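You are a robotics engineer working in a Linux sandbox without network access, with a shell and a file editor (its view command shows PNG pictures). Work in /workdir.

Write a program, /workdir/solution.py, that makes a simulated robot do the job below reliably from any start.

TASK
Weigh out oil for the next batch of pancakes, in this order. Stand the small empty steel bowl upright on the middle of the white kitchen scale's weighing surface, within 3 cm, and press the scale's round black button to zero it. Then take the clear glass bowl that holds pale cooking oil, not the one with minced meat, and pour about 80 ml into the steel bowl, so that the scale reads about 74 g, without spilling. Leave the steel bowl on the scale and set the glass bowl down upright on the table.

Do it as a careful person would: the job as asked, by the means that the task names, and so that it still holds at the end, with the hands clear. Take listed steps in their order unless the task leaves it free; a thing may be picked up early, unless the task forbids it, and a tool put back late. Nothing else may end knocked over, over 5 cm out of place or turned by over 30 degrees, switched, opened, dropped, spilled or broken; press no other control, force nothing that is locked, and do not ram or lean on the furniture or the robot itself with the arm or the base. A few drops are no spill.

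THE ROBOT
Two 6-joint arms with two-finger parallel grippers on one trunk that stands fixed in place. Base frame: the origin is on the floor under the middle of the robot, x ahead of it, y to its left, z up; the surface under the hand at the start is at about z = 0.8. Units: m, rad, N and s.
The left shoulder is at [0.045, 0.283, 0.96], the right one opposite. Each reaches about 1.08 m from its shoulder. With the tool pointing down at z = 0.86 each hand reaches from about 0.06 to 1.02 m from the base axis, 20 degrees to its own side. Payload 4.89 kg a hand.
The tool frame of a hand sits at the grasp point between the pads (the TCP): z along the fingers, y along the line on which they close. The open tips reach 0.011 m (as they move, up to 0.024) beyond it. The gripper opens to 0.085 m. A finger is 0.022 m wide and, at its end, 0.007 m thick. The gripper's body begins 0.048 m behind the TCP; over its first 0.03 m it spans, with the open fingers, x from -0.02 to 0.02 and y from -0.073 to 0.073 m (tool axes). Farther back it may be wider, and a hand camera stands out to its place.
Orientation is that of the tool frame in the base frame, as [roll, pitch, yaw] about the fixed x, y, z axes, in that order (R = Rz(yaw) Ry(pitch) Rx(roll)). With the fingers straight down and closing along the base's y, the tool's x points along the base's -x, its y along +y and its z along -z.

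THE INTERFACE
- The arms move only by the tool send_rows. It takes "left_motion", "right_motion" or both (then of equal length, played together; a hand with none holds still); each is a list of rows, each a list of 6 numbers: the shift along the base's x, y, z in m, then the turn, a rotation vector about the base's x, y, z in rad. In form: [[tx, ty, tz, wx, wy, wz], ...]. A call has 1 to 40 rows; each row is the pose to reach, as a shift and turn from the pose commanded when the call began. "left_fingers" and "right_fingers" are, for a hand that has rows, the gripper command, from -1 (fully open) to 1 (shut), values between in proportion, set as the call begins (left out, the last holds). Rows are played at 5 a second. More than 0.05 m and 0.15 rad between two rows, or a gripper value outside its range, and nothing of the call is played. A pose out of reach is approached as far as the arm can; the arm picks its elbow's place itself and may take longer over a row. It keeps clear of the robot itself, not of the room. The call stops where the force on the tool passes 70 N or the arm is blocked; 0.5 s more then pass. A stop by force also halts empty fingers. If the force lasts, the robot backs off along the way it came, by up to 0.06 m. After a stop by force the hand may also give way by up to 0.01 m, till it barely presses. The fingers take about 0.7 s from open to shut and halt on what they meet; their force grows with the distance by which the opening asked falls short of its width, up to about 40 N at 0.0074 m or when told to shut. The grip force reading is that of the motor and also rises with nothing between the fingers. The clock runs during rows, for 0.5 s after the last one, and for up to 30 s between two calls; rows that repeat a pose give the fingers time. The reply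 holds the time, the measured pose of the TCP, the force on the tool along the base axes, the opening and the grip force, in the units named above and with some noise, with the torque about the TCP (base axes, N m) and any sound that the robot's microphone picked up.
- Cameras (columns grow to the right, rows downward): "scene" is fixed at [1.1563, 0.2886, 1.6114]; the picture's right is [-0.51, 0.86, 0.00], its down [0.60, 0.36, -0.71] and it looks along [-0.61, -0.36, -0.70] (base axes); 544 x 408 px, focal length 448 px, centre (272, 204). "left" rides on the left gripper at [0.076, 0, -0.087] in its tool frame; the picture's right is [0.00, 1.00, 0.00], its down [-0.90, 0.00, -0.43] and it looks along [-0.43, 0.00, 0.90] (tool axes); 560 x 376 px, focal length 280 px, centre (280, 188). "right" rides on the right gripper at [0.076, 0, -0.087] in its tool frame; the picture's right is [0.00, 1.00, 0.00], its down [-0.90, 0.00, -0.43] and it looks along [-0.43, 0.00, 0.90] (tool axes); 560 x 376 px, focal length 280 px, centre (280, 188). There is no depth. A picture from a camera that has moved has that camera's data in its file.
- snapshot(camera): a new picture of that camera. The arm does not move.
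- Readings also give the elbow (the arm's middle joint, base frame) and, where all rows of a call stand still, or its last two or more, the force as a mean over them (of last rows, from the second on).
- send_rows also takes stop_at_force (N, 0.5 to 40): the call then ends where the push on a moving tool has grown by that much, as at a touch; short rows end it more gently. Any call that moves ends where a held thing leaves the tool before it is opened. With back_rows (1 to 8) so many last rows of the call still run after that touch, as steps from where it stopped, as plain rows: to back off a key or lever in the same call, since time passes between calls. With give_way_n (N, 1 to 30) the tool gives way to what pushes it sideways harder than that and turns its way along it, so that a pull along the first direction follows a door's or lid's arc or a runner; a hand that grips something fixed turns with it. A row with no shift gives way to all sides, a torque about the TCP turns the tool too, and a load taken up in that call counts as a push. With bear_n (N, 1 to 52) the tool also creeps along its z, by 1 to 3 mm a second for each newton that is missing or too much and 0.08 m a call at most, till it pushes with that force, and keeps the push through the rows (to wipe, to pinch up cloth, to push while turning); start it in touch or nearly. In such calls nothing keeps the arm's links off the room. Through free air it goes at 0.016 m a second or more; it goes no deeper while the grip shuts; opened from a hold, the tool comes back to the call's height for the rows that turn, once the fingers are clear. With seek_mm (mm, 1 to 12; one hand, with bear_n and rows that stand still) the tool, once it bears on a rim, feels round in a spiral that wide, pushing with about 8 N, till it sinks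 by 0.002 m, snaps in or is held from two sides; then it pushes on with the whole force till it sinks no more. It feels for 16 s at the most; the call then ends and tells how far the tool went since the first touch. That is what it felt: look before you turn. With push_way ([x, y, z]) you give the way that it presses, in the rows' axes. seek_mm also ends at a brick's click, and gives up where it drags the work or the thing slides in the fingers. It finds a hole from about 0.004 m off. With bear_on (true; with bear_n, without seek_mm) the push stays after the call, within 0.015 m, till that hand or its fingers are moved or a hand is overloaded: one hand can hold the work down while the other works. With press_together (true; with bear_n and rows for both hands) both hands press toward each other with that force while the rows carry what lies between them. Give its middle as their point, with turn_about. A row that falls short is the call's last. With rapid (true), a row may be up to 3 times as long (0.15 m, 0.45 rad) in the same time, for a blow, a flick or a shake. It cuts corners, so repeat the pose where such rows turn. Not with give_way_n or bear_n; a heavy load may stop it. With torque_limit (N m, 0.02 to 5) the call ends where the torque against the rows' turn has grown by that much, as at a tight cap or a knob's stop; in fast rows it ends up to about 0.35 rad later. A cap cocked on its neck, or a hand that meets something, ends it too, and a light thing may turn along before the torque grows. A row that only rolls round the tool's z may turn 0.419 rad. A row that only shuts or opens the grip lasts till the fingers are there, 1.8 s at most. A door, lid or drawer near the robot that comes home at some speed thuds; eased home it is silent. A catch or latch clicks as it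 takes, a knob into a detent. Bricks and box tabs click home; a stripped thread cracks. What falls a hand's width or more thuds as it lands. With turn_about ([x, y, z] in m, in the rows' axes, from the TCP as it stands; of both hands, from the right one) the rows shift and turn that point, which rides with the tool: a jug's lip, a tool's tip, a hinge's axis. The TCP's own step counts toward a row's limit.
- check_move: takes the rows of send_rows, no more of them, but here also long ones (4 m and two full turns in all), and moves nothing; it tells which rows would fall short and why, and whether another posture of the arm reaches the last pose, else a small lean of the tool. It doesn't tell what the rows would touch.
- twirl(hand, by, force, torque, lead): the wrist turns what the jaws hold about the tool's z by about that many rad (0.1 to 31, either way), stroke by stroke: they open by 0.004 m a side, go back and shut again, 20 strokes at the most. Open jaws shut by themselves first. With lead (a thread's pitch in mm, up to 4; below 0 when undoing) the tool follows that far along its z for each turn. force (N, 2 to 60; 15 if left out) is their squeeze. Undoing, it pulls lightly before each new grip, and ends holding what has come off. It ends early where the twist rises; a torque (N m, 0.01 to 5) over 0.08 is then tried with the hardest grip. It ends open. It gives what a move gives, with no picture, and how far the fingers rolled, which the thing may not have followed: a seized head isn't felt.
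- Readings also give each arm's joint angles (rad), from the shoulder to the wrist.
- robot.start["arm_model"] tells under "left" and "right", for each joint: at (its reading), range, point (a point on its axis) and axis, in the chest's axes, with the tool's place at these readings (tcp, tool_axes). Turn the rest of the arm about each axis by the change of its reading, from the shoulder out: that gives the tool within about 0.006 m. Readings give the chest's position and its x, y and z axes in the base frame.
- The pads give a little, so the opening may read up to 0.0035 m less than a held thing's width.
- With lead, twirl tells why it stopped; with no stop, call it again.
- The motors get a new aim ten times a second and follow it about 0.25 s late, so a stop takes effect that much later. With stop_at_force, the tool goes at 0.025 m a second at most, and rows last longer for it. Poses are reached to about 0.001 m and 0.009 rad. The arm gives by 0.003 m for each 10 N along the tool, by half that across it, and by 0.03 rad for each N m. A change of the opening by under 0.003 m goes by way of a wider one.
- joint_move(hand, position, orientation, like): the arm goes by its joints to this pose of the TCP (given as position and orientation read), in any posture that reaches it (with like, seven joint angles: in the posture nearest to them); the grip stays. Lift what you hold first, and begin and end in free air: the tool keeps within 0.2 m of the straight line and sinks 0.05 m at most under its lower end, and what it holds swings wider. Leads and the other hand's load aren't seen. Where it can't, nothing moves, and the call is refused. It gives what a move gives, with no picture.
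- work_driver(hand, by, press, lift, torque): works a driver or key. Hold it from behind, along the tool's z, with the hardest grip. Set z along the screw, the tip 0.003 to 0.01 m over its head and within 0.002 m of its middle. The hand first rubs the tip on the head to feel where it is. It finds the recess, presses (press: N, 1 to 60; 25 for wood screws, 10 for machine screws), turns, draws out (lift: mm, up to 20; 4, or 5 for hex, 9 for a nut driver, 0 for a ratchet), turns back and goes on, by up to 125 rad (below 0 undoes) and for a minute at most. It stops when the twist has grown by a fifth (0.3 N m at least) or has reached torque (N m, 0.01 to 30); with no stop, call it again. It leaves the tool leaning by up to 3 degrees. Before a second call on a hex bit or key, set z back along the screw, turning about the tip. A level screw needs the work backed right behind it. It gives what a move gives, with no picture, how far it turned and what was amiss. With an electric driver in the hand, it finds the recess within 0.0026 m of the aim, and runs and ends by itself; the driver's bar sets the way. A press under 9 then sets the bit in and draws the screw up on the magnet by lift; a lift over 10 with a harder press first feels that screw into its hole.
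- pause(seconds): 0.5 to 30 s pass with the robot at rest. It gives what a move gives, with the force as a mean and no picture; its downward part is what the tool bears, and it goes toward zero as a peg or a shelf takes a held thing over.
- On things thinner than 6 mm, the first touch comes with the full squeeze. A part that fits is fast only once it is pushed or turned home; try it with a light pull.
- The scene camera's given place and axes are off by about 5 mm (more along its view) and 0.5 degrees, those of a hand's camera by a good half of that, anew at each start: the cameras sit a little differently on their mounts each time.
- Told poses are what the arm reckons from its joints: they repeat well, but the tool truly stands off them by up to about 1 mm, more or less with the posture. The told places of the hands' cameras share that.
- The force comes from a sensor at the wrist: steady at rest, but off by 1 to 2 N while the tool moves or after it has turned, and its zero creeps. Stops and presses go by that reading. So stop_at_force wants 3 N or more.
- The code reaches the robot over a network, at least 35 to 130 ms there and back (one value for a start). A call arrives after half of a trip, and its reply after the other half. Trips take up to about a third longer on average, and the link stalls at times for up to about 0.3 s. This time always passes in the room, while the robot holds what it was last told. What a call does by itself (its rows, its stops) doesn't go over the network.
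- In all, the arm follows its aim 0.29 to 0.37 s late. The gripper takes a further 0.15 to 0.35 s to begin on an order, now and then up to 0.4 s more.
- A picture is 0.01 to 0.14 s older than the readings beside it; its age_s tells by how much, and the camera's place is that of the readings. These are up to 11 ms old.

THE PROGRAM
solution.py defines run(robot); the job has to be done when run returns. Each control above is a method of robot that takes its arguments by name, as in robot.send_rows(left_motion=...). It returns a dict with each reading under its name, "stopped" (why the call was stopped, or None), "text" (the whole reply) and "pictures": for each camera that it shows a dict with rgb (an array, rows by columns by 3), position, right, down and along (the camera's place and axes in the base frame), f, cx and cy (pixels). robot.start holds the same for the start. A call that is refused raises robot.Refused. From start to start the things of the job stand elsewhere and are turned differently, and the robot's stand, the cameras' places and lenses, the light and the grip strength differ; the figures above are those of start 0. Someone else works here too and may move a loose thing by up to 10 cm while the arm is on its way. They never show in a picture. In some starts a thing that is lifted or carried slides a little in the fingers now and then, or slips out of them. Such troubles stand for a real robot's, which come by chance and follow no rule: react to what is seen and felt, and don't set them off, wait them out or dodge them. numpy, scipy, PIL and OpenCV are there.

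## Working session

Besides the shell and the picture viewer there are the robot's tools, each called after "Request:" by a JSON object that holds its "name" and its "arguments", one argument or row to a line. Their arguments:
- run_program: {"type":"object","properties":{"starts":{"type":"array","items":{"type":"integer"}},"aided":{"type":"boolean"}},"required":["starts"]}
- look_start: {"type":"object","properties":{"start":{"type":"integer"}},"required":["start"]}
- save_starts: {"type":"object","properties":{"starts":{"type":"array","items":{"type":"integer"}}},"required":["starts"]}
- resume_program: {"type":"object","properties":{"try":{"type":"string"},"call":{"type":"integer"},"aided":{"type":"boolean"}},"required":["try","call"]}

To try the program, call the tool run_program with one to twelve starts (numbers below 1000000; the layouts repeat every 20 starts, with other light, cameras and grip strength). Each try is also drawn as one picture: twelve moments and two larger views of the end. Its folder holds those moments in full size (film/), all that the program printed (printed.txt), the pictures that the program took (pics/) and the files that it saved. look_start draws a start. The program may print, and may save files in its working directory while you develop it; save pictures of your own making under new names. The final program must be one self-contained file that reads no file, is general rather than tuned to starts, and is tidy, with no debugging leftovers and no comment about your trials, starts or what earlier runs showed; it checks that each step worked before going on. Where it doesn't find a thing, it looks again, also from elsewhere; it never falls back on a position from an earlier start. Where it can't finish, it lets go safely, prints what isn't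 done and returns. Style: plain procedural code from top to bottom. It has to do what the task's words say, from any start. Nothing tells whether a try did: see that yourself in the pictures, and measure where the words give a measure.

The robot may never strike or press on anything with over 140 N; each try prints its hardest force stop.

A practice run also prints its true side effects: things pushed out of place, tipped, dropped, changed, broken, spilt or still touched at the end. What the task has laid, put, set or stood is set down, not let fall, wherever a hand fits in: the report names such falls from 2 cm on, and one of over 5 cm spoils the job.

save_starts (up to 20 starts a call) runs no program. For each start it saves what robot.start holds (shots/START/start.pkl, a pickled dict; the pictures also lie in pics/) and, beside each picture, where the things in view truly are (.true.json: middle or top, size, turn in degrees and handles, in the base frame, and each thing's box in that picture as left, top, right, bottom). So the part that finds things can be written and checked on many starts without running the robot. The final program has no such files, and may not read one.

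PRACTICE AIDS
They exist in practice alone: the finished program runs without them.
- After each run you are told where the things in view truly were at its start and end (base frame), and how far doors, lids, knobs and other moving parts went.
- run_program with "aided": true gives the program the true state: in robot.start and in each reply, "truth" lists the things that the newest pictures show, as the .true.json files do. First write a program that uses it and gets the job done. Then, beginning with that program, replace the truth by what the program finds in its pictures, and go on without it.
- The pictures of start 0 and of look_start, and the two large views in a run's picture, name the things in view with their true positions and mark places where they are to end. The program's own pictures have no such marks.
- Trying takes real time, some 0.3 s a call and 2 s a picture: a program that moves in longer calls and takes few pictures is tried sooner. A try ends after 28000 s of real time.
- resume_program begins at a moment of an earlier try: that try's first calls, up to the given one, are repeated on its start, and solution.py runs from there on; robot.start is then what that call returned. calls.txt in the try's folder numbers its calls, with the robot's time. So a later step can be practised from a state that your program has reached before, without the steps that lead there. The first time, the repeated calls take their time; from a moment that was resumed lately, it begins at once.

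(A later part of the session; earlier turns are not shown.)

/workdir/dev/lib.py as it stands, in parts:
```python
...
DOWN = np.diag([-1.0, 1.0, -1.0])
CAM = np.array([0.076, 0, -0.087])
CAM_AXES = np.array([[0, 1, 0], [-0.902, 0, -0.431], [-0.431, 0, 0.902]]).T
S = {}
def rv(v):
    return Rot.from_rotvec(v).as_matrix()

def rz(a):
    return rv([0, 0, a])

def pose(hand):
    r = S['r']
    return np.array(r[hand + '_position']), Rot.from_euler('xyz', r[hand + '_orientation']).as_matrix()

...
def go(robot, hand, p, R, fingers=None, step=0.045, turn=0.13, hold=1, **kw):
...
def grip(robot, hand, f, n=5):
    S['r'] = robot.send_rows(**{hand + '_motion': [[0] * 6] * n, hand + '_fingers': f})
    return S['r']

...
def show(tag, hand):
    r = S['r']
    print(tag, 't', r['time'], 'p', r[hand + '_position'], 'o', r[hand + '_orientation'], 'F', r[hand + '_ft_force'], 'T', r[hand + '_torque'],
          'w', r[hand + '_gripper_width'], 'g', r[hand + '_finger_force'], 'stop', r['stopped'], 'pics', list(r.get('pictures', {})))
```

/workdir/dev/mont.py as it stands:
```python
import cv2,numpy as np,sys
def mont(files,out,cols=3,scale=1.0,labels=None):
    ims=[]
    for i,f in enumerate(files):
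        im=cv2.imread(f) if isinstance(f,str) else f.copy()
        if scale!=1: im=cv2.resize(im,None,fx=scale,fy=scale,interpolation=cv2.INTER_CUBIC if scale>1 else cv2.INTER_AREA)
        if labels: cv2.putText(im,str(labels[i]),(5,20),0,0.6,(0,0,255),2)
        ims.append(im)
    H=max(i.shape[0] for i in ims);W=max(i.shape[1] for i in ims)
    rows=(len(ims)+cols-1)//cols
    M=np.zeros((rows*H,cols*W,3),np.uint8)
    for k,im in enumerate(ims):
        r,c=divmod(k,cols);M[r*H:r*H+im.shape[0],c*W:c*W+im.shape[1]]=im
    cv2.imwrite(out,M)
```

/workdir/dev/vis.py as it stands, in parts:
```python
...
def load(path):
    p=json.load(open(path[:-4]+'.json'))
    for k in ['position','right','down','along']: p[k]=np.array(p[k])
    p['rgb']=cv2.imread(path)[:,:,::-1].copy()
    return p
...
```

View /workdir/out/m2.png

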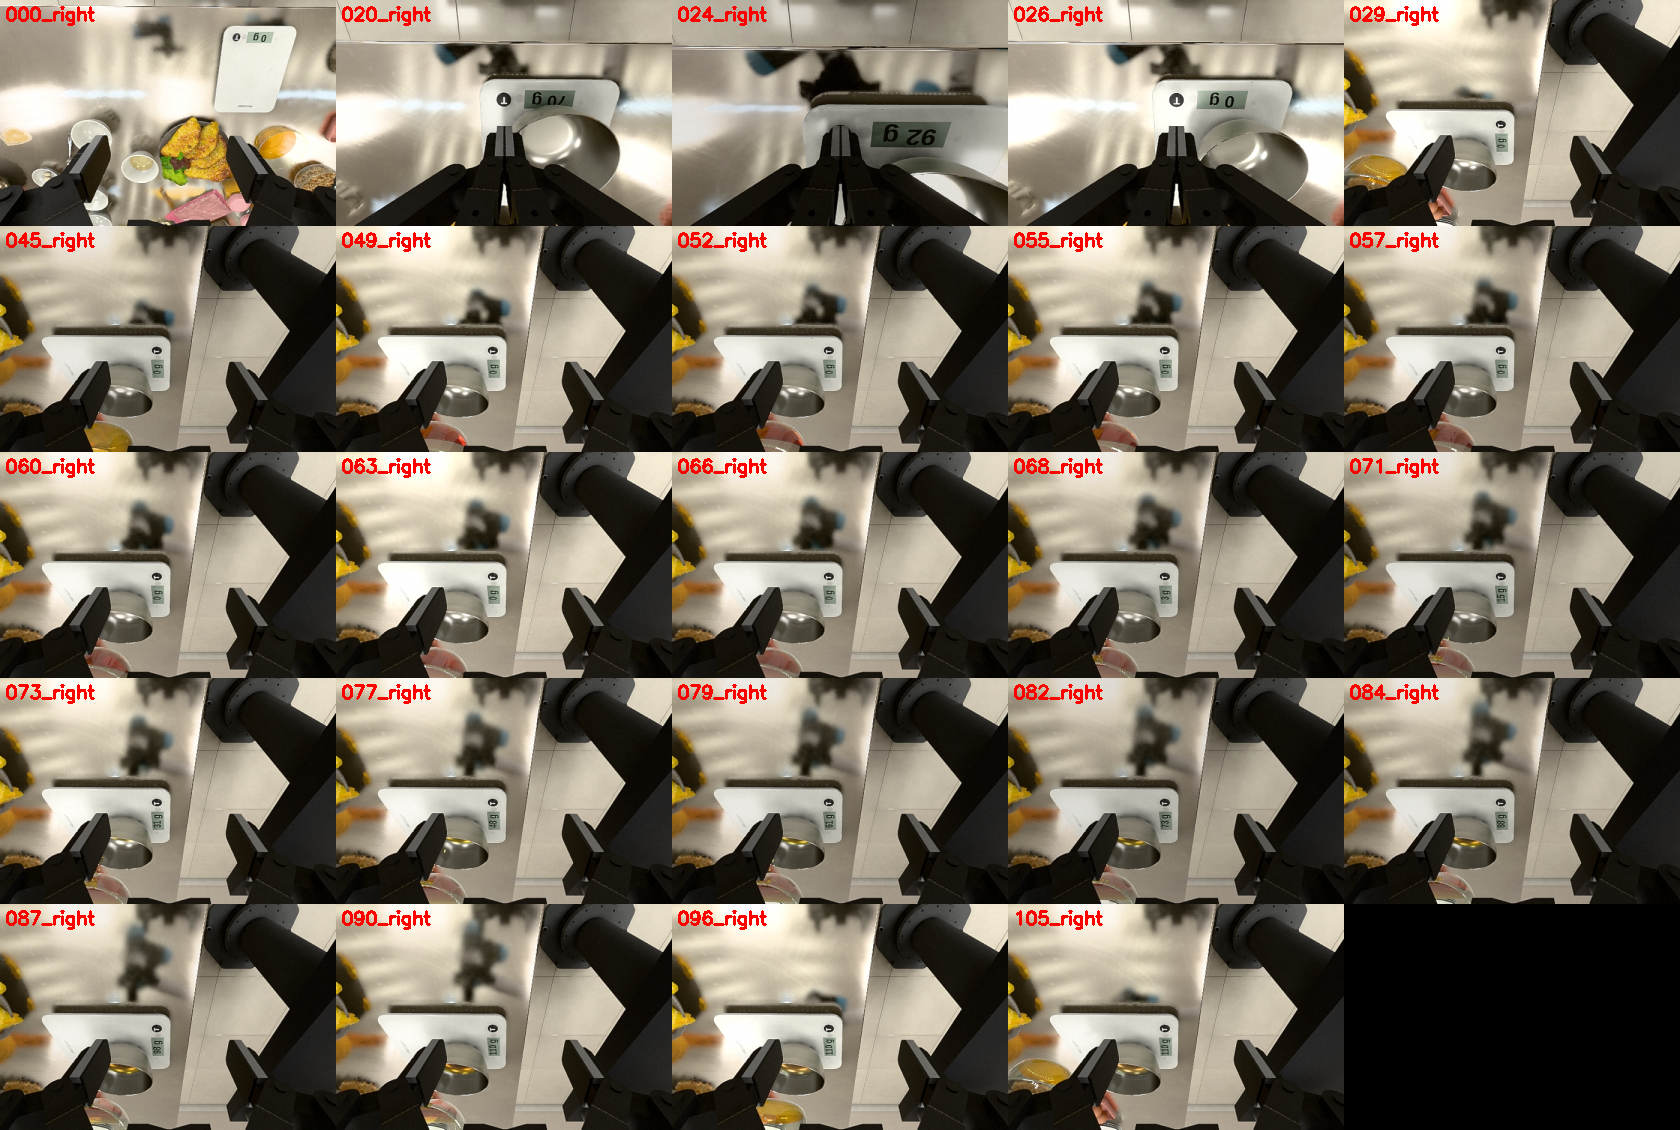

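View /workdir/out/m.png

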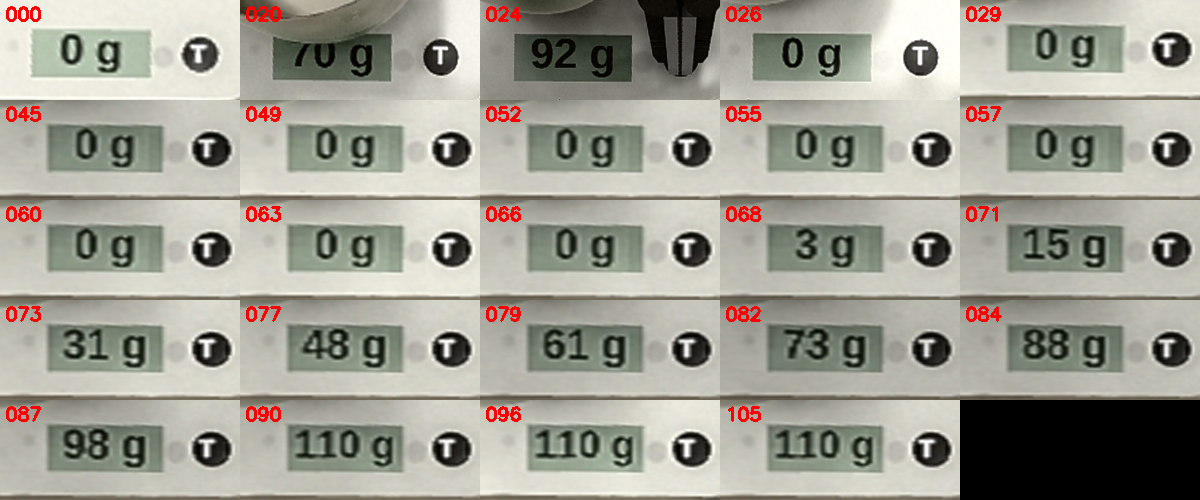

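```bash
cd /workdir; fc-list 2>/dev/null | head; find / -name "*.ttf" 2>/dev/null | head; cat > dev/e3.py <<'E'
import pickle
UP = np.array([0, 0, 1.0])
LOG = []
def opening(w):
    return 1 - 2 * w / 0.085

def rim_pose(c, r, z, az, lean):
    out = np.array([np.cos(az), np.sin(az), 0])
    R = rz(az - np.pi / 2) @ rv([-lean, 0, 0]) @ DOWN
    return np.array([c[0], c[1], z]) + r * out, R

K = {}
def snap(robot, cam, tag):
    r = robot.snapshot(camera=cam)
    T = {t['name']: t for t in r['truth']}
    p, R = pose('left')
    s = ''
    for n in T:
        if n in K and n not in ('steel bowl', 'oil bowl', 'egg', 'folded pancake') and 'leaf' not in n and 'centre' in T[n] and np.linalg.norm(np.subtract(T[n]['centre'], K[n]['centre'])) > 0.004:
            s += ' MOVED %s %s' % (n, T[n]['centre'])
    K.update(T)
    for n in ('steel bowl', 'oil bowl'):
        if n in T:
            t = T[n]
            s += ' | %s %s t%s y%s' % (n[:3], t['centre'], t['tilt'], t['yaw'])
            loc = R.T @ (np.array(t['centre']) - p)
            if np.linalg.norm(loc) < 0.09: s += ' in-hand %s' % np.round(loc * 1000)
    print('  snap', tag, cam, S['r']['time'], 'w', S['r']['left_gripper_width'], s)
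    pic = dict(r['pictures'][cam])
    LOG.append(dict(tag=tag, cam=cam, pic=pic, truth=dict(K), seen=list(T), pose=pose(cam), width=S['r'][cam + '_gripper_width']))

def look_pose(cam, target, yaw=0.0):
    a = np.array(target, float) - cam; a /= np.linalg.norm(a)
    right = np.array([-np.sin(yaw), np.cos(yaw), 0]); right -= a * (a @ right); right /= np.linalg.norm(right)
    C = np.c_[right, np.cross(a, right), a] @ rv([-0.25, 0, 0])
    R = C @ CAM_AXES.T
    R = Rot.from_matrix(R).as_matrix()
    return np.array(cam) - R @ CAM, R

def c(n):
    return np.array(K[n].get('centre', K[n].get('top')))

def mv(robot, tag, *a, **k):
    r = go(robot, *a, **k)
    if r['stopped'] or 'heard' in r['text']:
        show(tag, a[0]); print([l for l in r['text'].split('\n') if 'heard' in l])
    return r

def pick(robot, name, r, dz, az, lean):
    for k in range(4):
        b = c(name); z = K[name]['foot_top_z'][1] + dz
        p, R = rim_pose(b, r, z, az, lean)
        mv(robot, 'hi', 'left', p + 0.17 * UP, R, fingers=opening(0.04), hold=2)
        snap(robot, 'left', name + ' high')
        if np.linalg.norm(c(name) - b) > 0.005: continue
        mv(robot, 'lo', 'left', p - 0.05 * R[:, 2], R, hold=2)
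        snap(robot, 'left', name + ' low')
        if np.linalg.norm(c(name) - b) > 0.005: continue
        mv(robot, 'down', 'left', p, R, stop_at_force=5)
        snap(robot, 'left', name + ' around')
        if np.linalg.norm(c(name) - b) > 0.005:
            mv(robot, 'lo', 'left', p - 0.05 * R[:, 2], R)
            continue
        grip(robot, 'left', 1, 5); show('grip', 'left')
        mv(robot, 'lift', 'left', p + 0.012 * UP, R, step=0.005, hold=3); show('lifted', 'left')
        snap(robot, 'left', name + ' held')
        if S['r']['left_gripper_width'] > 0.002:
            return p, R, b
        grip(robot, 'left', opening(0.04), 5)
        mv(robot, 'up', 'left', p + 0.17 * UP, R)
        snap(robot, 'left', name + ' lost')
    raise RuntimeError('no pick')

def put_steel(robot):
    for k in range(4):
        pan = c('kitchen scale pan')
        if np.linalg.norm(c('steel bowl')[:2] - pan[:2]) < 0.012: return k
        if K['steel bowl']['tilt'] > 20: raise RuntimeError('tipped')
        p, R, b = pick(robot, 'steel bowl', 0.0585, -0.002, np.pi / 2, 0.22)
        q = p + np.r_[pan[:2] - b[:2], 0.848 - b[2]]
        mv(robot, 'raise', 'left', np.r_[p[:2], q[2] + 0.018], R, step=0.015, hold=0)
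        mv(robot, 'carry', 'left', q + 0.018 * UP, R, step=0.025, hold=2)
        snap(robot, 'left', 'steel bowl over')
        snap(robot, 'right', 'steel bowl over')
        if S['r']['left_gripper_width'] > 0.002:
            mv(robot, 'set', 'left', q - 0.008 * UP, R, stop_at_force=4)
        grip(robot, 'left', opening(0.04), 5)
        p, R = pose('left')
        mv(robot, 'out', 'left', p - 0.05 * R[:, 2], R, hold=0)
        mv(robot, 'up', 'left', p + 0.17 * UP, R, hold=2)
        snap(robot, 'left', 'steel bowl placed')

def job(robot):
    mv(robot, 'survey', 'left', *look_pose([0.47, 0.22, 1.42], [0.52, 0.22, 0.83]), hold=2)
    snap(robot, 'left', 'survey')
    for t in robot.start['truth']: K.setdefault(t['name'], t)
    pan = c('kitchen scale pan')
    watch = look_pose(pan + [-0.10, -0.15, 0.26], pan + [-0.035, 0, 0.03])
    mv(robot, 'watch', 'right', *watch, hold=2)
    snap(robot, 'right', 'watch0')
    put_steel(robot)
    for k in range(3):
        mv(robot, 'survey2', 'left', *look_pose([0.62, 0.2, 1.35], [0.74, 0.15, 0.83]), hold=2)
        snap(robot, 'left', 'survey2')
        btn = c('kitchen scale pan') + [-0.104, -0.055, 0.003]
        mv(robot, 'b', 'right', btn + [0, 0, 0.12], DOWN, fingers=1, hold=2)
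        snap(robot, 'right', 'button')
        if np.linalg.norm(c('steel bowl')[:2] - pan[:2]) < 0.012: break
        mv(robot, 'watch', 'right', *watch, fingers=-1)
        put_steel(robot)
    mv(robot, 'b', 'right', btn + [0, 0, 0.034], DOWN)
    snap(robot, 'right', 'button low')
    mv(robot, 'press', 'right', btn + [0, 0, 0.015], DOWN, stop_at_force=5)
    mv(robot, 'b', 'right', btn + [0, 0, 0.12], DOWN, hold=0)
    mv(robot, 'watch', 'right', *watch, fingers=-1, hold=2)
    snap(robot, 'right', 'tared')
    put_steel(robot)
    az = np.radians(135)
    p, R, oil = pick(robot, 'oil bowl', 0.067, 0.0, az, 0.25)
    mv(robot, 'lift', 'left', p + 0.1 * UP, R, step=0.015, hold=2)
    snap(robot, 'left', 'oil bowl lifted')
    lip0 = np.array([oil[0], oil[1], 0.862]) - 0.069 * np.array([np.cos(az), np.sin(az), 0])
    lip_t = R.T @ (lip0 - p)
    d = np.array([0, -1.0, 0])
    R1 = rz(np.pi / 2 - az) @ R
    axis = np.cross(UP, d)
    def at(th):
        st = c('steel bowl')
        Rt = rv(axis * np.radians(th)) @ R1
        h = np.interp(th, [0, 30, 50], [0.082, 0.062, 0.045])
        return np.array([st[0], st[1], 0.879 + h]) - 0.01 * d - Rt @ lip_t, Rt
    mv(robot, 'over', 'left', *at(0), step=0.015, turn=0.06, hold=2)
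    snap(robot, 'left', 'oil bowl over'); snap(robot, 'right', 'oil bowl over')
    rng = np.random.default_rng()
    for th in [15, 28] + list(np.array([34.5, 37, 39.5, 42, 44]) + rng.uniform(-1, 1, 5)):
        if S['r']['left_gripper_width'] < 0.002: raise RuntimeError('lost oil')
        mv(robot, 'tilt', 'left', *at(th), step=0.01, turn=0.03, hold=6)
        if th > 30: snap(robot, 'right', 'pour %.1f' % th)
        if th == 28 or th > 43: snap(robot, 'left', 'oil bowl tilt %.1f' % th)
    for th in [30, 15, 0]:
        mv(robot, 'back', 'left', *at(th), step=0.015, turn=0.06, hold=0)
    mv(robot, 'home', 'left', p + 0.1 * UP, R, step=0.015, turn=0.06)
    mv(robot, 'low', 'left', p + 0.015 * UP, R, step=0.015, turn=0.06, hold=2)
    snap(robot, 'left', 'oil bowl back')
    mv(robot, 'set', 'left', p - 0.01 * UP, R, stop_at_force=5)
    grip(robot, 'left', opening(0.04), 5)
    mv(robot, 'out', 'left', p - 0.05 * R[:, 2], R, hold=0)
    mv(robot, 'up', 'left', p + 0.17 * UP, R, hold=2)
    snap(robot, 'left', 'oil bowl done'); snap(robot, 'right', 'done')

def run(robot):
    S['r'] = robot.start
    try:
        job(robot)
    except RuntimeError as e:
        print('FAILED', e)
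        snap(robot, 'scene' if 0 else 'left', 'fail')
    finally:
        pickle.dump(LOG, open('log.pkl', 'wb'))
        print(K.get('wooden pestle'), K.get('wooden mortar'))
        print('\n' * 1500)
E
cat dev/lib.py dev/e3.py > solution.py
```

```text
(no output)
```

Request:
{"name": "run_program", "arguments": {
  "starts": [1,2],
  "aided": true
}}

```text
start 1: the program ran to its end; ended at 102 s after 76 calls; force stops 0; side effects: none; picture: runs/005_start1/film.png
truly, at the start (base frame, m): steel bowl middle [0.449, 0.396, 0.83], turned -54.0 degrees; kitchen scale pan top [0.558, 0.0, 0.818], turned -90.0 degrees; kitchen scale tare button middle [0.454, -0.055, 0.819], slid to -0.0 (shut 0.0, open 0.002); oil bowl middle [0.741, 0.185, 0.831], turned -171.0 degrees; front steel table top [0.844, -0.3, 0.8], turned -90.0 degrees; egg middle [0.708, 0.408, 0.824], turned -103.0 degrees; egg middle [0.708, 0.338, 0.824], turned -103.0 degrees; egg tray middle [0.705, 0.365, 0.811], turned -90.0 degrees; kitchen scale middle [0.54, 0.0, 0.809], turned -90.0 degrees; folded pancake middle [0.745, -0.168, 0.827]; folded pancake middle [0.753, -0.11, 0.825]; mint leaf middle [0.793, -0.174, 0.834], turned 167.0 degrees; folded pancake middle [0.79, -0.085, 0.824]; side plate middle [0.765, 0.575, 0.822], turned -88.0 degrees; mint leaf middle [0.805, -0.208, 0.829], turned -14.0 degrees; speckled plate middle [0.787, -0.13, 0.813], turned -90.0 degrees
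truly, at the end (base frame, m): steel bowl middle [0.558, 0.0, 0.848], turned -52.0 degrees; kitchen scale pan top [0.558, 0.0, 0.818], turned -90.0 degrees; kitchen scale tare button middle [0.454, -0.055, 0.819], slid to -0.0 (shut 0.0, open 0.002); oil bowl middle [0.744, 0.184, 0.831], turned -171.0 degrees; front steel table top [0.844, -0.3, 0.8], turned -90.0 degrees; kitchen scale middle [0.54, 0.0, 0.809], turned -90.0 degrees; egg middle [0.708, 0.338, 0.824], turned -103.0 degrees; egg tray middle [0.705, 0.365, 0.811], turned -90.0 degrees; egg middle [0.708, 0.408, 0.824], turned -103.0 degrees; wooden pestle middle [0.938, 0.166, 0.934], turned -126.0 degrees; folded pancake middle [0.753, -0.11, 0.825]; folded pancake middle [0.745, -0.168, 0.827]; pork bowl middle [0.909, 0.302, 0.828], turned -90.0 degrees; folded pancake middle [0.79, -0.085, 0.824]; speckled plate middle [0.787, -0.13, 0.813], turned -90.0 degrees; mint leaf middle [0.793, -0.174, 0.834], turned 167.0 degrees
truly, parts that move: kitchen scale tare button slides from 0 (shut) to 2 (open) mm: -0 at the start, -0 to 1.5 on the way, -0 at the end
.075, 0.957] t38 y151.0 in-hand [ -0. -62.  42.]
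  snap oil bowl back left 95.3 w 0.0053  | ste [0.558, 0.0, 0.848] t0 y-52.0 | oil [0.744, 0.184, 0.852] t5 y-170.0 in-hand [ -1. -61.  42.]
set t 97.2 p [0.6941, 0.2322, 0.8591] o [-2.887, 0.001, -2.354] F [0.2, 0.0, -2.6] T [0.14, 0.17, -0.02] w 0.0053 g 29.0 stop stopped in row 2 (left hand): the force on the tool changed by as much as was asked; the commanded pose now lies on the row's line, as far along as the tool got pics []
[]
  snap oil bowl done left 102.3 w 0.04  | ste [0.558, 0.0, 0.848] t0 y-52.0 | oil [0.744, 0.184, 0.831] t0 y-171.0
  snap done right 102.3 w 0.04  | ste [0.558, 0.0, 0.848] t0 y-52.0 | oil [0.744, 0.184, 0.831] t0 y-171.0
{'name': 'wooden pestle', 'centre': [0.938, 0.166, 0.934], 'size': [0.044, 0.044, 0.197], 'yaw': -126.0, 'tilt': 60, 'foot_top_z': [0.86, 1.008]} {'name': 'wooden mortar', 'centre': [0.969, 0.133, 0.855], 'size': [0.129, 0.129, 0.111], 'yaw': -90.0, 'tilt': 0, 'foot_top_z': [0.8, 0.911]}

start 2: the program ran to its end; ended at 99 s after 76 calls; force stops 0; side effects: none; picture: runs/005_start2/film.png
truly, at the start (base frame, m): steel bowl middle [0.436, 0.323, 0.83], turned -93.0 degrees; kitchen scale pan top [0.508, 0.05, 0.818], turned -90.0 degrees; kitchen scale tare button middle [0.404, -0.005, 0.819], slid to -0.0 (shut 0.0, open 0.002); oil bowl middle [0.79, 0.129, 0.831], turned -90.0 degrees; front steel table top [0.793, -0.25, 0.8], turned -90.0 degrees; folded pancake middle [0.695, -0.118, 0.827]; mint leaf middle [0.743, -0.124, 0.834], turned 167.0 degrees; mint leaf middle [0.755, -0.158, 0.829], turned -14.0 degrees; herb leaf middle [0.759, -0.162, 0.828], turned -83.0 degrees; folded pancake middle [0.703, -0.06, 0.825]; herb leaf middle [0.781, -0.164, 0.829], turned -49.0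 degrees; perilla leaf middle [0.782, -0.136, 0.828], turned -17.0 degrees; sauce bowl middle [0.777, -0.25, 0.83], turned -90.0 degrees; speckled plate middle [0.737, -0.08, 0.813], turned -90.0 degrees; perilla leaf middle [0.78, -0.105, 0.824], turned 37.0 degrees; folded pancake middle [0.74, -0.036, 0.824]
truly, at the end (base frame, m): steel bowl middle [0.509, 0.05, 0.848], turned -94.0 degrees; kitchen scale pan top [0.508, 0.05, 0.818], turned -90.0 degrees; kitchen scale tare button middle [0.404, -0.005, 0.819], slid to -0.0 (shut 0.0, open 0.002); oil bowl middle [0.795, 0.129, 0.831], turned -87.0 degrees; wooden pestle middle [0.888, 0.216, 0.934], turned -126.0 degrees; kitchen scale middle [0.49, 0.05, 0.809], turned -90.0 degrees; turmeric jar lid middle [0.907, 0.074, 0.876], turned -76.0 degrees; wooden mortar middle [0.919, 0.183, 0.855], turned -90.0 degrees; turmeric jar middle [0.907, 0.074, 0.841], turned -76.0 degrees; folded pancake middle [0.703, -0.06, 0.825]; folded pancake middle [0.695, -0.118, 0.827]; folded pancake middle [0.804, -0.023, 0.827]; folded pancake middle [0.74, -0.036, 0.824]; pork bowl middle [0.859, 0.352, 0.828], turned -90.0 degrees; egg middle [0.658, 0.388, 0.824], turned -103.0 degrees; salt jar lid middle [1.009, 0.135, 0.876], turned -48.0 degrees
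truly, parts that move: kitchen scale tare button slides from 0 (shut) to 2 (open) mm: -0 at the start, -0 to 1.6 on the way, -0 at the end
 0.124, 0.958] t40 y-140.0 in-hand [ -3. -61.  41.]
  snap oil bowl back left 92.0 w 0.0044  | ste [0.509, 0.05, 0.848] t0 y-94.0 | oil [0.793, 0.129, 0.853] t6 y-87.0 in-hand [ -2. -61.  41.]
set t 93.9 p [0.7433, 0.1761, 0.8594] o [-2.889, 0.004, -2.355] F [0.3, 0.6, -2.8] T [0.03, 0.1, -0.02] w 0.0044 g 30.4 stop stopped in row 2 (left hand): the force on the tool changed by as much as was asked; the commanded pose now lies on the row's line, as far along as the tool got pics []
[]
  snap oil bowl done left 98.9 w 0.04  | ste [0.509, 0.05, 0.848] t0 y-94.0 | oil [0.795, 0.129, 0.831] t0 y-87.0
  snap done right 98.9 w 0.04  | ste [0.509, 0.05, 0.848] t0 y-94.0 | oil [0.795, 0.129, 0.831] t0 y-87.0
{'name': 'wooden pestle', 'centre': [0.888, 0.216, 0.934], 'size': [0.044, 0.044, 0.197], 'yaw': -126.0, 'tilt': 60, 'foot_top_z': [0.86, 1.008]} {'name': 'wooden mortar', 'centre': [0.919, 0.183, 0.855], 'size': [0.129, 0.129, 0.111], 'yaw': -90.0, 'tilt': 0, 'foot_top_z': [0.8, 0.911]}
```

```bash
cd /workdir; ls runs/005_start1; grep -v '^$' runs/005_start1/printed.txt | cut -c1-190; grep -v '^$' runs/005_start2/printed.txt | grep "in-hand\|grip\|lifted"| cut -c1-190; cat > dev/ml.py <<'E'
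import sys,glob,pickle
sys.path.insert(0,'/workdir/dev')
from mont import mont
L=pickle.load(open(glob.glob('runs/'+sys.argv[1]+'/log.pkl')[0],'rb'))
if len(sys.argv)>4: L=[e for e in L if any(t in e['tag'] for t in sys.argv[4].split(','))]
mont([e['pic']['rgb'][:,:,::-1].copy() for e in L],'out/m.png',int(sys.argv[2]),float(sys.argv[3]),[e['tag'] for e in L])
E
python3 dev/ml.py 005_start2 5 0.65
```

```text
calls.txt
film
film.png
log.pkl
pics
printed.txt
solution.py
  snap survey left 2.5 w 0.0853  | ste [0.449, 0.396, 0.83] t0 y-54.0 | oil [0.741, 0.185, 0.831] t0 y-171.0
  snap watch0 right 4.7 w 0.0853  | ste [0.449, 0.396, 0.83] t0 y-54.0 | oil [0.741, 0.185, 0.831] t0 y-171.0
  snap steel bowl high left 7.7 w 0.0405  | ste [0.449, 0.396, 0.83] t0 y-54.0 | oil [0.741, 0.185, 0.831] t0 y-171.0
  snap steel bowl low left 9.5 w 0.0405  | ste [0.508, 0.357, 0.83] t0 y-53.0 | oil [0.741, 0.185, 0.831] t0 y-171.0
  snap steel bowl high left 11.5 w 0.0405  | ste [0.508, 0.357, 0.83] t0 y-53.0 | oil [0.741, 0.185, 0.831] t0 y-171.0
  snap steel bowl low left 13.3 w 0.0405  MOVED side plate [0.765, 0.575, 0.81] | ste [0.508, 0.357, 0.83] t0 y-53.0 | oil [0.741, 0.185, 0.831] t0 y-171.0
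  snap steel bowl around left 16.3 w 0.0405  | ste [0.508, 0.357, 0.83] t0 y-53.0 in-hand [  0. -50.  41.] | oil [0.741, 0.185, 0.831] t0 y-171.0
grip t 18.9 p [0.5084, 0.4152, 0.8593] o [-2.918, 0.004, -3.141] F [0.3, -0.1, -0.1] T [0.04, 0.06, -0.01] w 0.0027 g 26.3 stop None pics []
lifted t 20.8 p [0.5079, 0.4157, 0.8709] o [-2.925, -0.002, -3.142] F [0.1, -0.2, -1.1] T [0.06, 0.02, -0.03] w 0.0027 g 26.0 stop None pics []
  snap steel bowl held left 20.8 w 0.0027  | ste [0.508, 0.358, 0.842] t1 y-51.0 in-hand [ -0. -50.  41.] | oil [0.741, 0.185, 0.831] t0 y-171.0
  snap steel bowl over left 26.1 w 0.0027  | ste [0.559, 0.0, 0.867] t1 y-51.0 in-hand [ -1. -51.  40.] | oil [0.741, 0.185, 0.831] t0 y-171.0
  snap steel bowl over right 26.1 w 0.0027  | ste [0.559, 0.0, 0.867] t1 y-51.0 in-hand [ -1. -51.  40.] | oil [0.741, 0.185, 0.831] t0 y-171.0
set t 27.9 p [0.5586, 0.0584, 0.877] o [-2.918, 0.004, -3.142] F [0.2, 0.1, 0.9] T [-0.02, 0.0, -0.02] w 0.0027 g 25.5 stop stopped in row 2 (left hand): the force on the tool changed by as 
[]
  snap steel bowl placed left 33.1 w 0.04  | ste [0.558, 0.0, 0.848] t0 y-52.0 | oil [0.741, 0.185, 0.831] t0 y-171.0
  snap survey2 left 35.7 w 0.04  | ste [0.558, 0.0, 0.848] t0 y-52.0 | oil [0.741, 0.185, 0.831] t0 y-171.0
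  snap button right 37.9 w 0.04  | ste [0.558, 0.0, 0.848] t0 y-52.0 | oil [0.741, 0.185, 0.831] t0 y-171.0
  snap button low right 39.3 w 0.04  | ste [0.558, 0.0, 0.848] t0 y-52.0 | oil [0.741, 0.185, 0.831] t0 y-171.0
press t 40.9 p [0.4543, -0.0548, 0.8427] o [-3.14, -0.002, 3.142] F [0.5, -0.5, 1.6] T [0.02, 0.13, 0.02] w 0.0 g 21.2 stop stopped in row 2 (right hand): the force on the tool changed by as
['heard: click']
  snap tared right 44.3 w 0.04  | ste [0.558, 0.0, 0.848] t0 y-52.0 | oil [0.741, 0.185, 0.831] t0 y-171.0
  snap oil bowl high left 46.9 w 0.04  | ste [0.558, 0.0, 0.848] t0 y-52.0 | oil [0.741, 0.185, 0.831] t0 y-171.0
  snap oil bowl low left 48.7 w 0.04  | ste [0.558, 0.0, 0.848] t0 y-52.0 | oil [0.741, 0.185, 0.831] t0 y-171.0
  snap oil bowl around left 51.7 w 0.04  | ste [0.558, 0.0, 0.848] t0 y-52.0 | oil [0.741, 0.185, 0.831] t0 y-171.0 in-hand [ -0. -57.  46.]
grip t 55.0 p [0.6934, 0.2319, 0.8618] o [-2.904, 0.003, -2.358] F [0.0, 0.0, 0.0] T [0.19, 0.2, -0.01] w 0.0053 g 29.2 stop None pics []
lifted t 57.8 p [0.6937, 0.2324, 0.8743] o [-2.887, -0.002, -2.36] F [0.3, 0.1, -4.7] T [0.14, 0.21, -0.02] w 0.0053 g 29.4 stop None pics []
  snap oil bowl held left 57.8 w 0.0053  | ste [0.558, 0.0, 0.848] t0 y-52.0 | oil [0.744, 0.183, 0.85] t6 y-170.0 in-hand [ -1. -62.  41.]
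  snap oil bowl lifted left 60.3 w 0.0053  | ste [0.558, 0.0, 0.848] t0 y-52.0 | oil [0.744, 0.184, 0.938] t6 y-170.0 in-hand [ -1. -62.  41.]
  snap oil bowl over left 64.2 w 0.0053  | ste [0.558, 0.0, 0.848] t0 y-52.0 | oil [0.559, 0.076, 0.936] t5 y145.0 in-hand [ -1. -62.  41.]
  snap oil bowl over right 64.2 w 0.0053  | ste [0.558, 0.0, 0.848] t0 y-52.0 | oil [0.559, 0.076, 0.936] t5 y145.0 in-hand [ -1. -62.  41.]
  snap oil bowl tilt 28.0 left 71.6 w 0.0053  | ste [0.558, 0.0, 0.848] t0 y-52.0 | oil [0.559, 0.08, 0.951] t23 y147.0 in-hand [ -1. -62.  41.]
  snap pour 34.7 right 74.4 w 0.0053  | ste [0.558, 0.0, 0.848] t0 y-52.0 | oil [0.559, 0.078, 0.954] t29 y148.0 in-hand [ -1. -62.  42.]
  snap pour 36.3 right 76.8 w 0.0053  | ste [0.558, 0.0, 0.848] t0 y-52.0 | oil [0.559, 0.078, 0.955] t31 y149.0 in-hand [ -1. -62.  42.]
  snap pour 40.3 right 79.4 w 0.0053  | ste [0.558, 0.0, 0.848] t0 y-52.0 | oil [0.559, 0.077, 0.955] t35 y150.0 in-hand [ -1. -62.  42.]
  snap pour 41.1 right 81.5 w 0.0053  | ste [0.558, 0.0, 0.848] t0 y-52.0 | oil [0.559, 0.075, 0.956] t35 y150.0 in-hand [ -1. -62.  41.]
  snap pour 43.5 right 83.9 w 0.0053  | ste [0.558, 0.0, 0.848] t0 y-52.0 | oil [0.559, 0.075, 0.957] t38 y151.0 in-hand [ -0. -62.  42.]
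  snap oil bowl tilt 43.5 left 83.9 w 0.0053  | ste [0.558, 0.0, 0.848] t0 y-52.0 | oil [0.559, 0.075, 0.957] t38 y151.0 in-hand [ -0. -62.  42.]
  snap oil bowl back left 95.3 w 0.0053  | ste [0.558, 0.0, 0.848] t0 y-52.0 | oil [0.744, 0.184, 0.852] t5 y-170.0 in-hand [ -1. -61.  42.]
set t 97.2 p [0.6941, 0.2322, 0.8591] o [-2.887, 0.001, -2.354] F [0.2, 0.0, -2.6] T [0.14, 0.17, -0.02] w 0.0053 g 29.0 stop stopped in row 2 (left hand): the force on the tool changed by a
[]
  snap oil bowl done left 102.3 w 0.04  | ste [0.558, 0.0, 0.848] t0 y-52.0 | oil [0.744, 0.184, 0.831] t0 y-171.0
  snap done right 102.3 w 0.04  | ste [0.558, 0.0, 0.848] t0 y-52.0 | oil [0.744, 0.184, 0.831] t0 y-171.0
{'name': 'wooden pestle', 'centre': [0.938, 0.166, 0.934], 'size': [0.044, 0.044, 0.197], 'yaw': -126.0, 'tilt': 60, 'foot_top_z': [0.86, 1.008]} {'name': 'wooden mortar', 'centre': [0.969, 
  snap steel bowl around left 15.3 w 0.0405  | ste [0.399, 0.261, 0.83] t0 y-93.0 in-hand [ -1. -51.  41.] | oil [0.79, 0.129, 0.831] t0 y-90.0
grip t 17.6 p [0.3986, 0.3194, 0.859] o [-2.92, -0.005, 3.14] F [-0.9, -0.3, -0.2] T [0.07, -0.12, 0.02] w 0.0053 g 30.8 stop None pics []
lifted t 19.5 p [0.3994, 0.3191, 0.8709] o [-2.92, 0.004, 3.14] F [-0.6, 0.0, -1.1] T [0.02, -0.09, 0.0] w 0.0053 g 30.4 stop None pics []
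  snap steel bowl held left 19.5 w 0.0053  | ste [0.399, 0.261, 0.842] t1 y-95.0 in-hand [  0. -50.  41.] | oil [0.79, 0.129, 0.831] t0 y-90.0
  snap steel bowl over left 23.7 w 0.0053  | ste [0.508, 0.05, 0.865] t0 y-94.0 in-hand [  1. -50.  41.] | oil [0.79, 0.129, 0.831] t0 y-90.0
  snap steel bowl over right 23.7 w 0.0053  | ste [0.508, 0.05, 0.865] t0 y-94.0 in-hand [  1. -50.  41.] | oil [0.79, 0.129, 0.831] t0 y-90.0
  snap oil bowl around left 48.5 w 0.04  | ste [0.509, 0.05, 0.848] t0 y-94.0 | oil [0.79, 0.129, 0.831] t0 y-90.0 in-hand [ -0. -58.  47.]
grip t 51.8 p [0.7422, 0.1766, 0.8616] o [-2.901, 0.002, -2.349] F [0.0, -0.4, 0.3] T [0.23, 0.18, 0.01] w 0.0044 g 30.7 stop None pics []
lifted t 54.5 p [0.7431, 0.1762, 0.8748] o [-2.883, 0.0, -2.358] F [-0.4, -0.3, -4.4] T [0.19, 0.11, 0.01] w 0.0044 g 30.5 stop None pics []
  snap oil bowl held left 54.5 w 0.0044  | ste [0.509, 0.05, 0.848] t0 y-94.0 | oil [0.795, 0.129, 0.85] t5 y-88.0 in-hand [ -3. -61.  42.]
  snap oil bowl lifted left 56.9 w 0.0044  | ste [0.509, 0.05, 0.848] t0 y-94.0 | oil [0.793, 0.129, 0.936] t5 y-88.0 in-hand [ -3. -61.  42.]
  snap oil bowl over left 61.2 w 0.0044  | ste [0.509, 0.05, 0.848] t0 y-94.0 | oil [0.513, 0.126, 0.937] t5 y-132.0 in-hand [ -3. -62.  41.]
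  snap oil bowl over right 61.2 w 0.0044  | ste [0.509, 0.05, 0.848] t0 y-94.0 | oil [0.513, 0.126, 0.937] t5 y-132.0 in-hand [ -3. -62.  41.]
  snap oil bowl tilt 28.0 left 68.5 w 0.0044  | ste [0.509, 0.05, 0.848] t0 y-94.0 | oil [0.511, 0.13, 0.952] t23 y-135.0 in-hand [ -3. -61.  41.]
  snap pour 34.1 right 71.2 w 0.0044  | ste [0.509, 0.05, 0.848] t0 y-94.0 | oil [0.513, 0.129, 0.954] t29 y-136.0 in-hand [ -3. -61.  42.]
  snap pour 37.3 right 73.5 w 0.0044  | ste [0.509, 0.05, 0.848] t0 y-94.0 | oil [0.512, 0.128, 0.955] t32 y-137.0 in-hand [ -3. -62.  42.]
  snap pour 39.7 right 75.8 w 0.0044  | ste [0.509, 0.05, 0.848] t0 y-94.0 | oil [0.512, 0.127, 0.956] t34 y-138.0 in-hand [ -3. -61.  41.]
  snap pour 41.9 right 78.2 w 0.0044  | ste [0.509, 0.05, 0.848] t0 y-94.0 | oil [0.513, 0.126, 0.956] t37 y-139.0 in-hand [ -4. -62.  41.]
  snap pour 45.0 right 80.5 w 0.0044  | ste [0.509, 0.05, 0.848] t0 y-94.0 | oil [0.512, 0.124, 0.958] t40 y-140.0 in-hand [ -3. -61.  41.]
  snap oil bowl tilt 45.0 left 80.5 w 0.0044  | ste [0.509, 0.05, 0.848] t0 y-94.0 | oil [0.512, 0.124, 0.958] t40 y-140.0 in-hand [ -3. -61.  41.]
  snap oil bowl back left 92.0 w 0.0044  | ste [0.509, 0.05, 0.848] t0 y-94.0 | oil [0.793, 0.129, 0.853] t6 y-87.0 in-hand [ -2. -61.  41.]
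```

View /workdir/out/m.png

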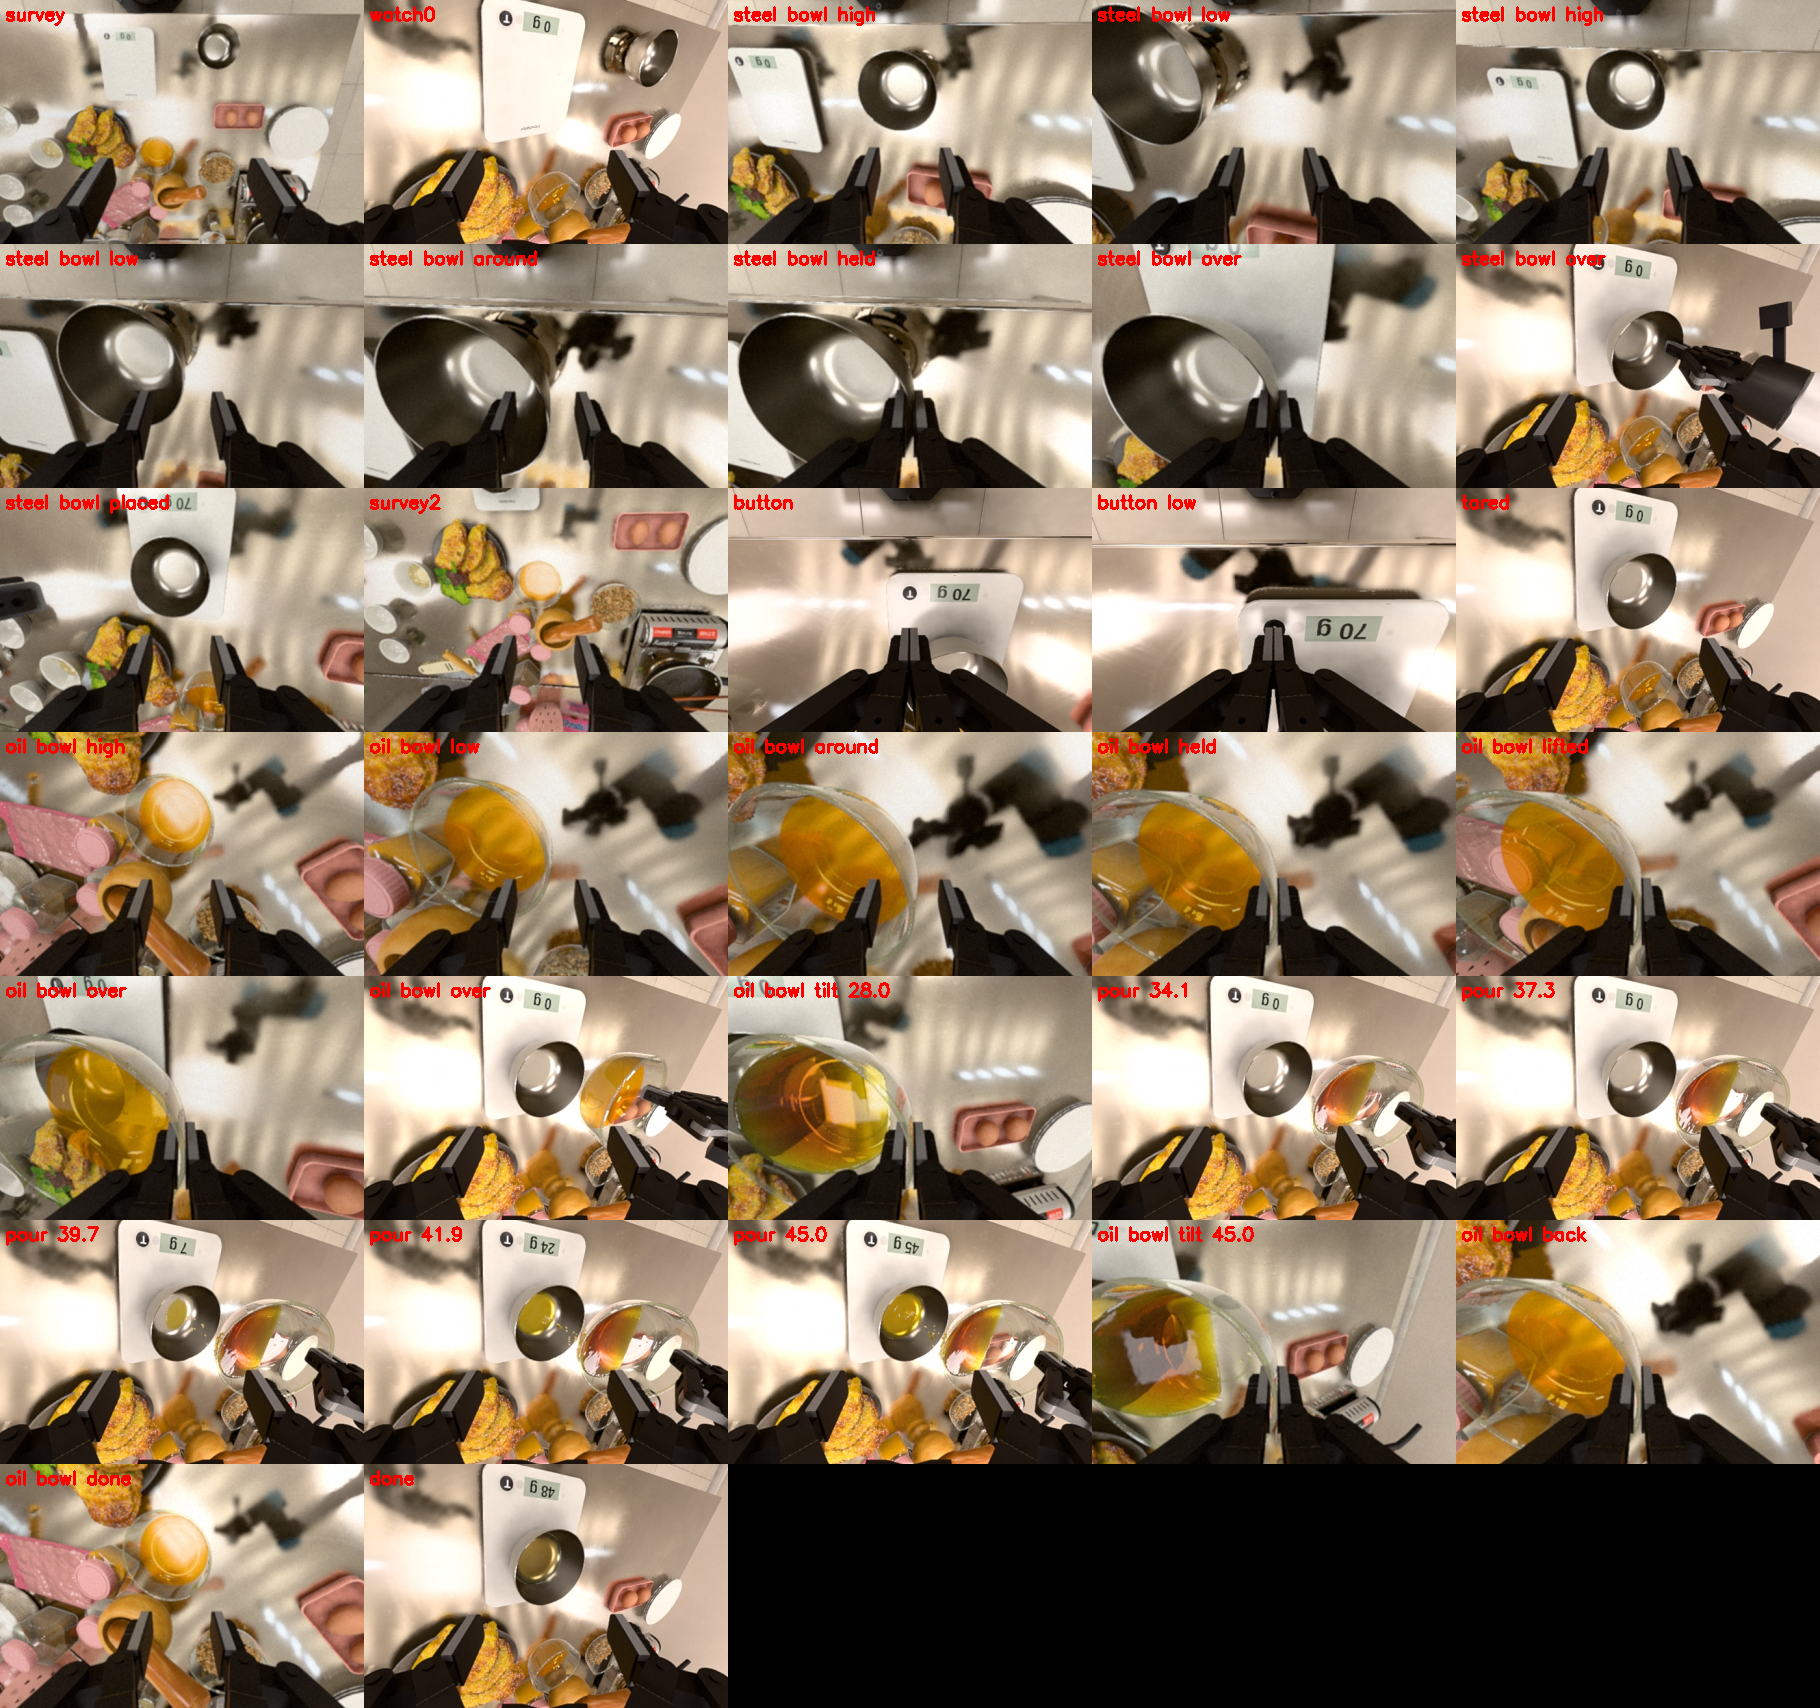

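```bash
cd /workdir; sed -i "s/0.067, 0.0, az, 0.25/0.067, 0.0, az, 0.16/; s/look_pose(\[0.47, 0.22, 1.42\], \[0.52, 0.22, 0.83\])/look_pose([0.45, 0.22, 1.43], [0.46, 0.22, 0.83])/; s/look_pose(\[0.62, 0.2, 1.35\], \[0.74, 0.15, 0.83\])/look_pose([0.55, 0.2, 1.33], [0.68, 0.17, 0.83])/; s/print('\\\\n' \* 1500)/print(' ' * 2500)/; s/print(K.get('wooden pestle'), K.get('wooden mortar'))/pass/" dev/e3.py; tail -5 dev/e3.py; cat dev/lib.py dev/e3.py > solution.py
```

```text
        snap(robot, 'scene' if 0 else 'left', 'fail')
    finally:
        pickle.dump(LOG, open('log.pkl', 'wb'))
        pass
        print(' ' * 2500)
```

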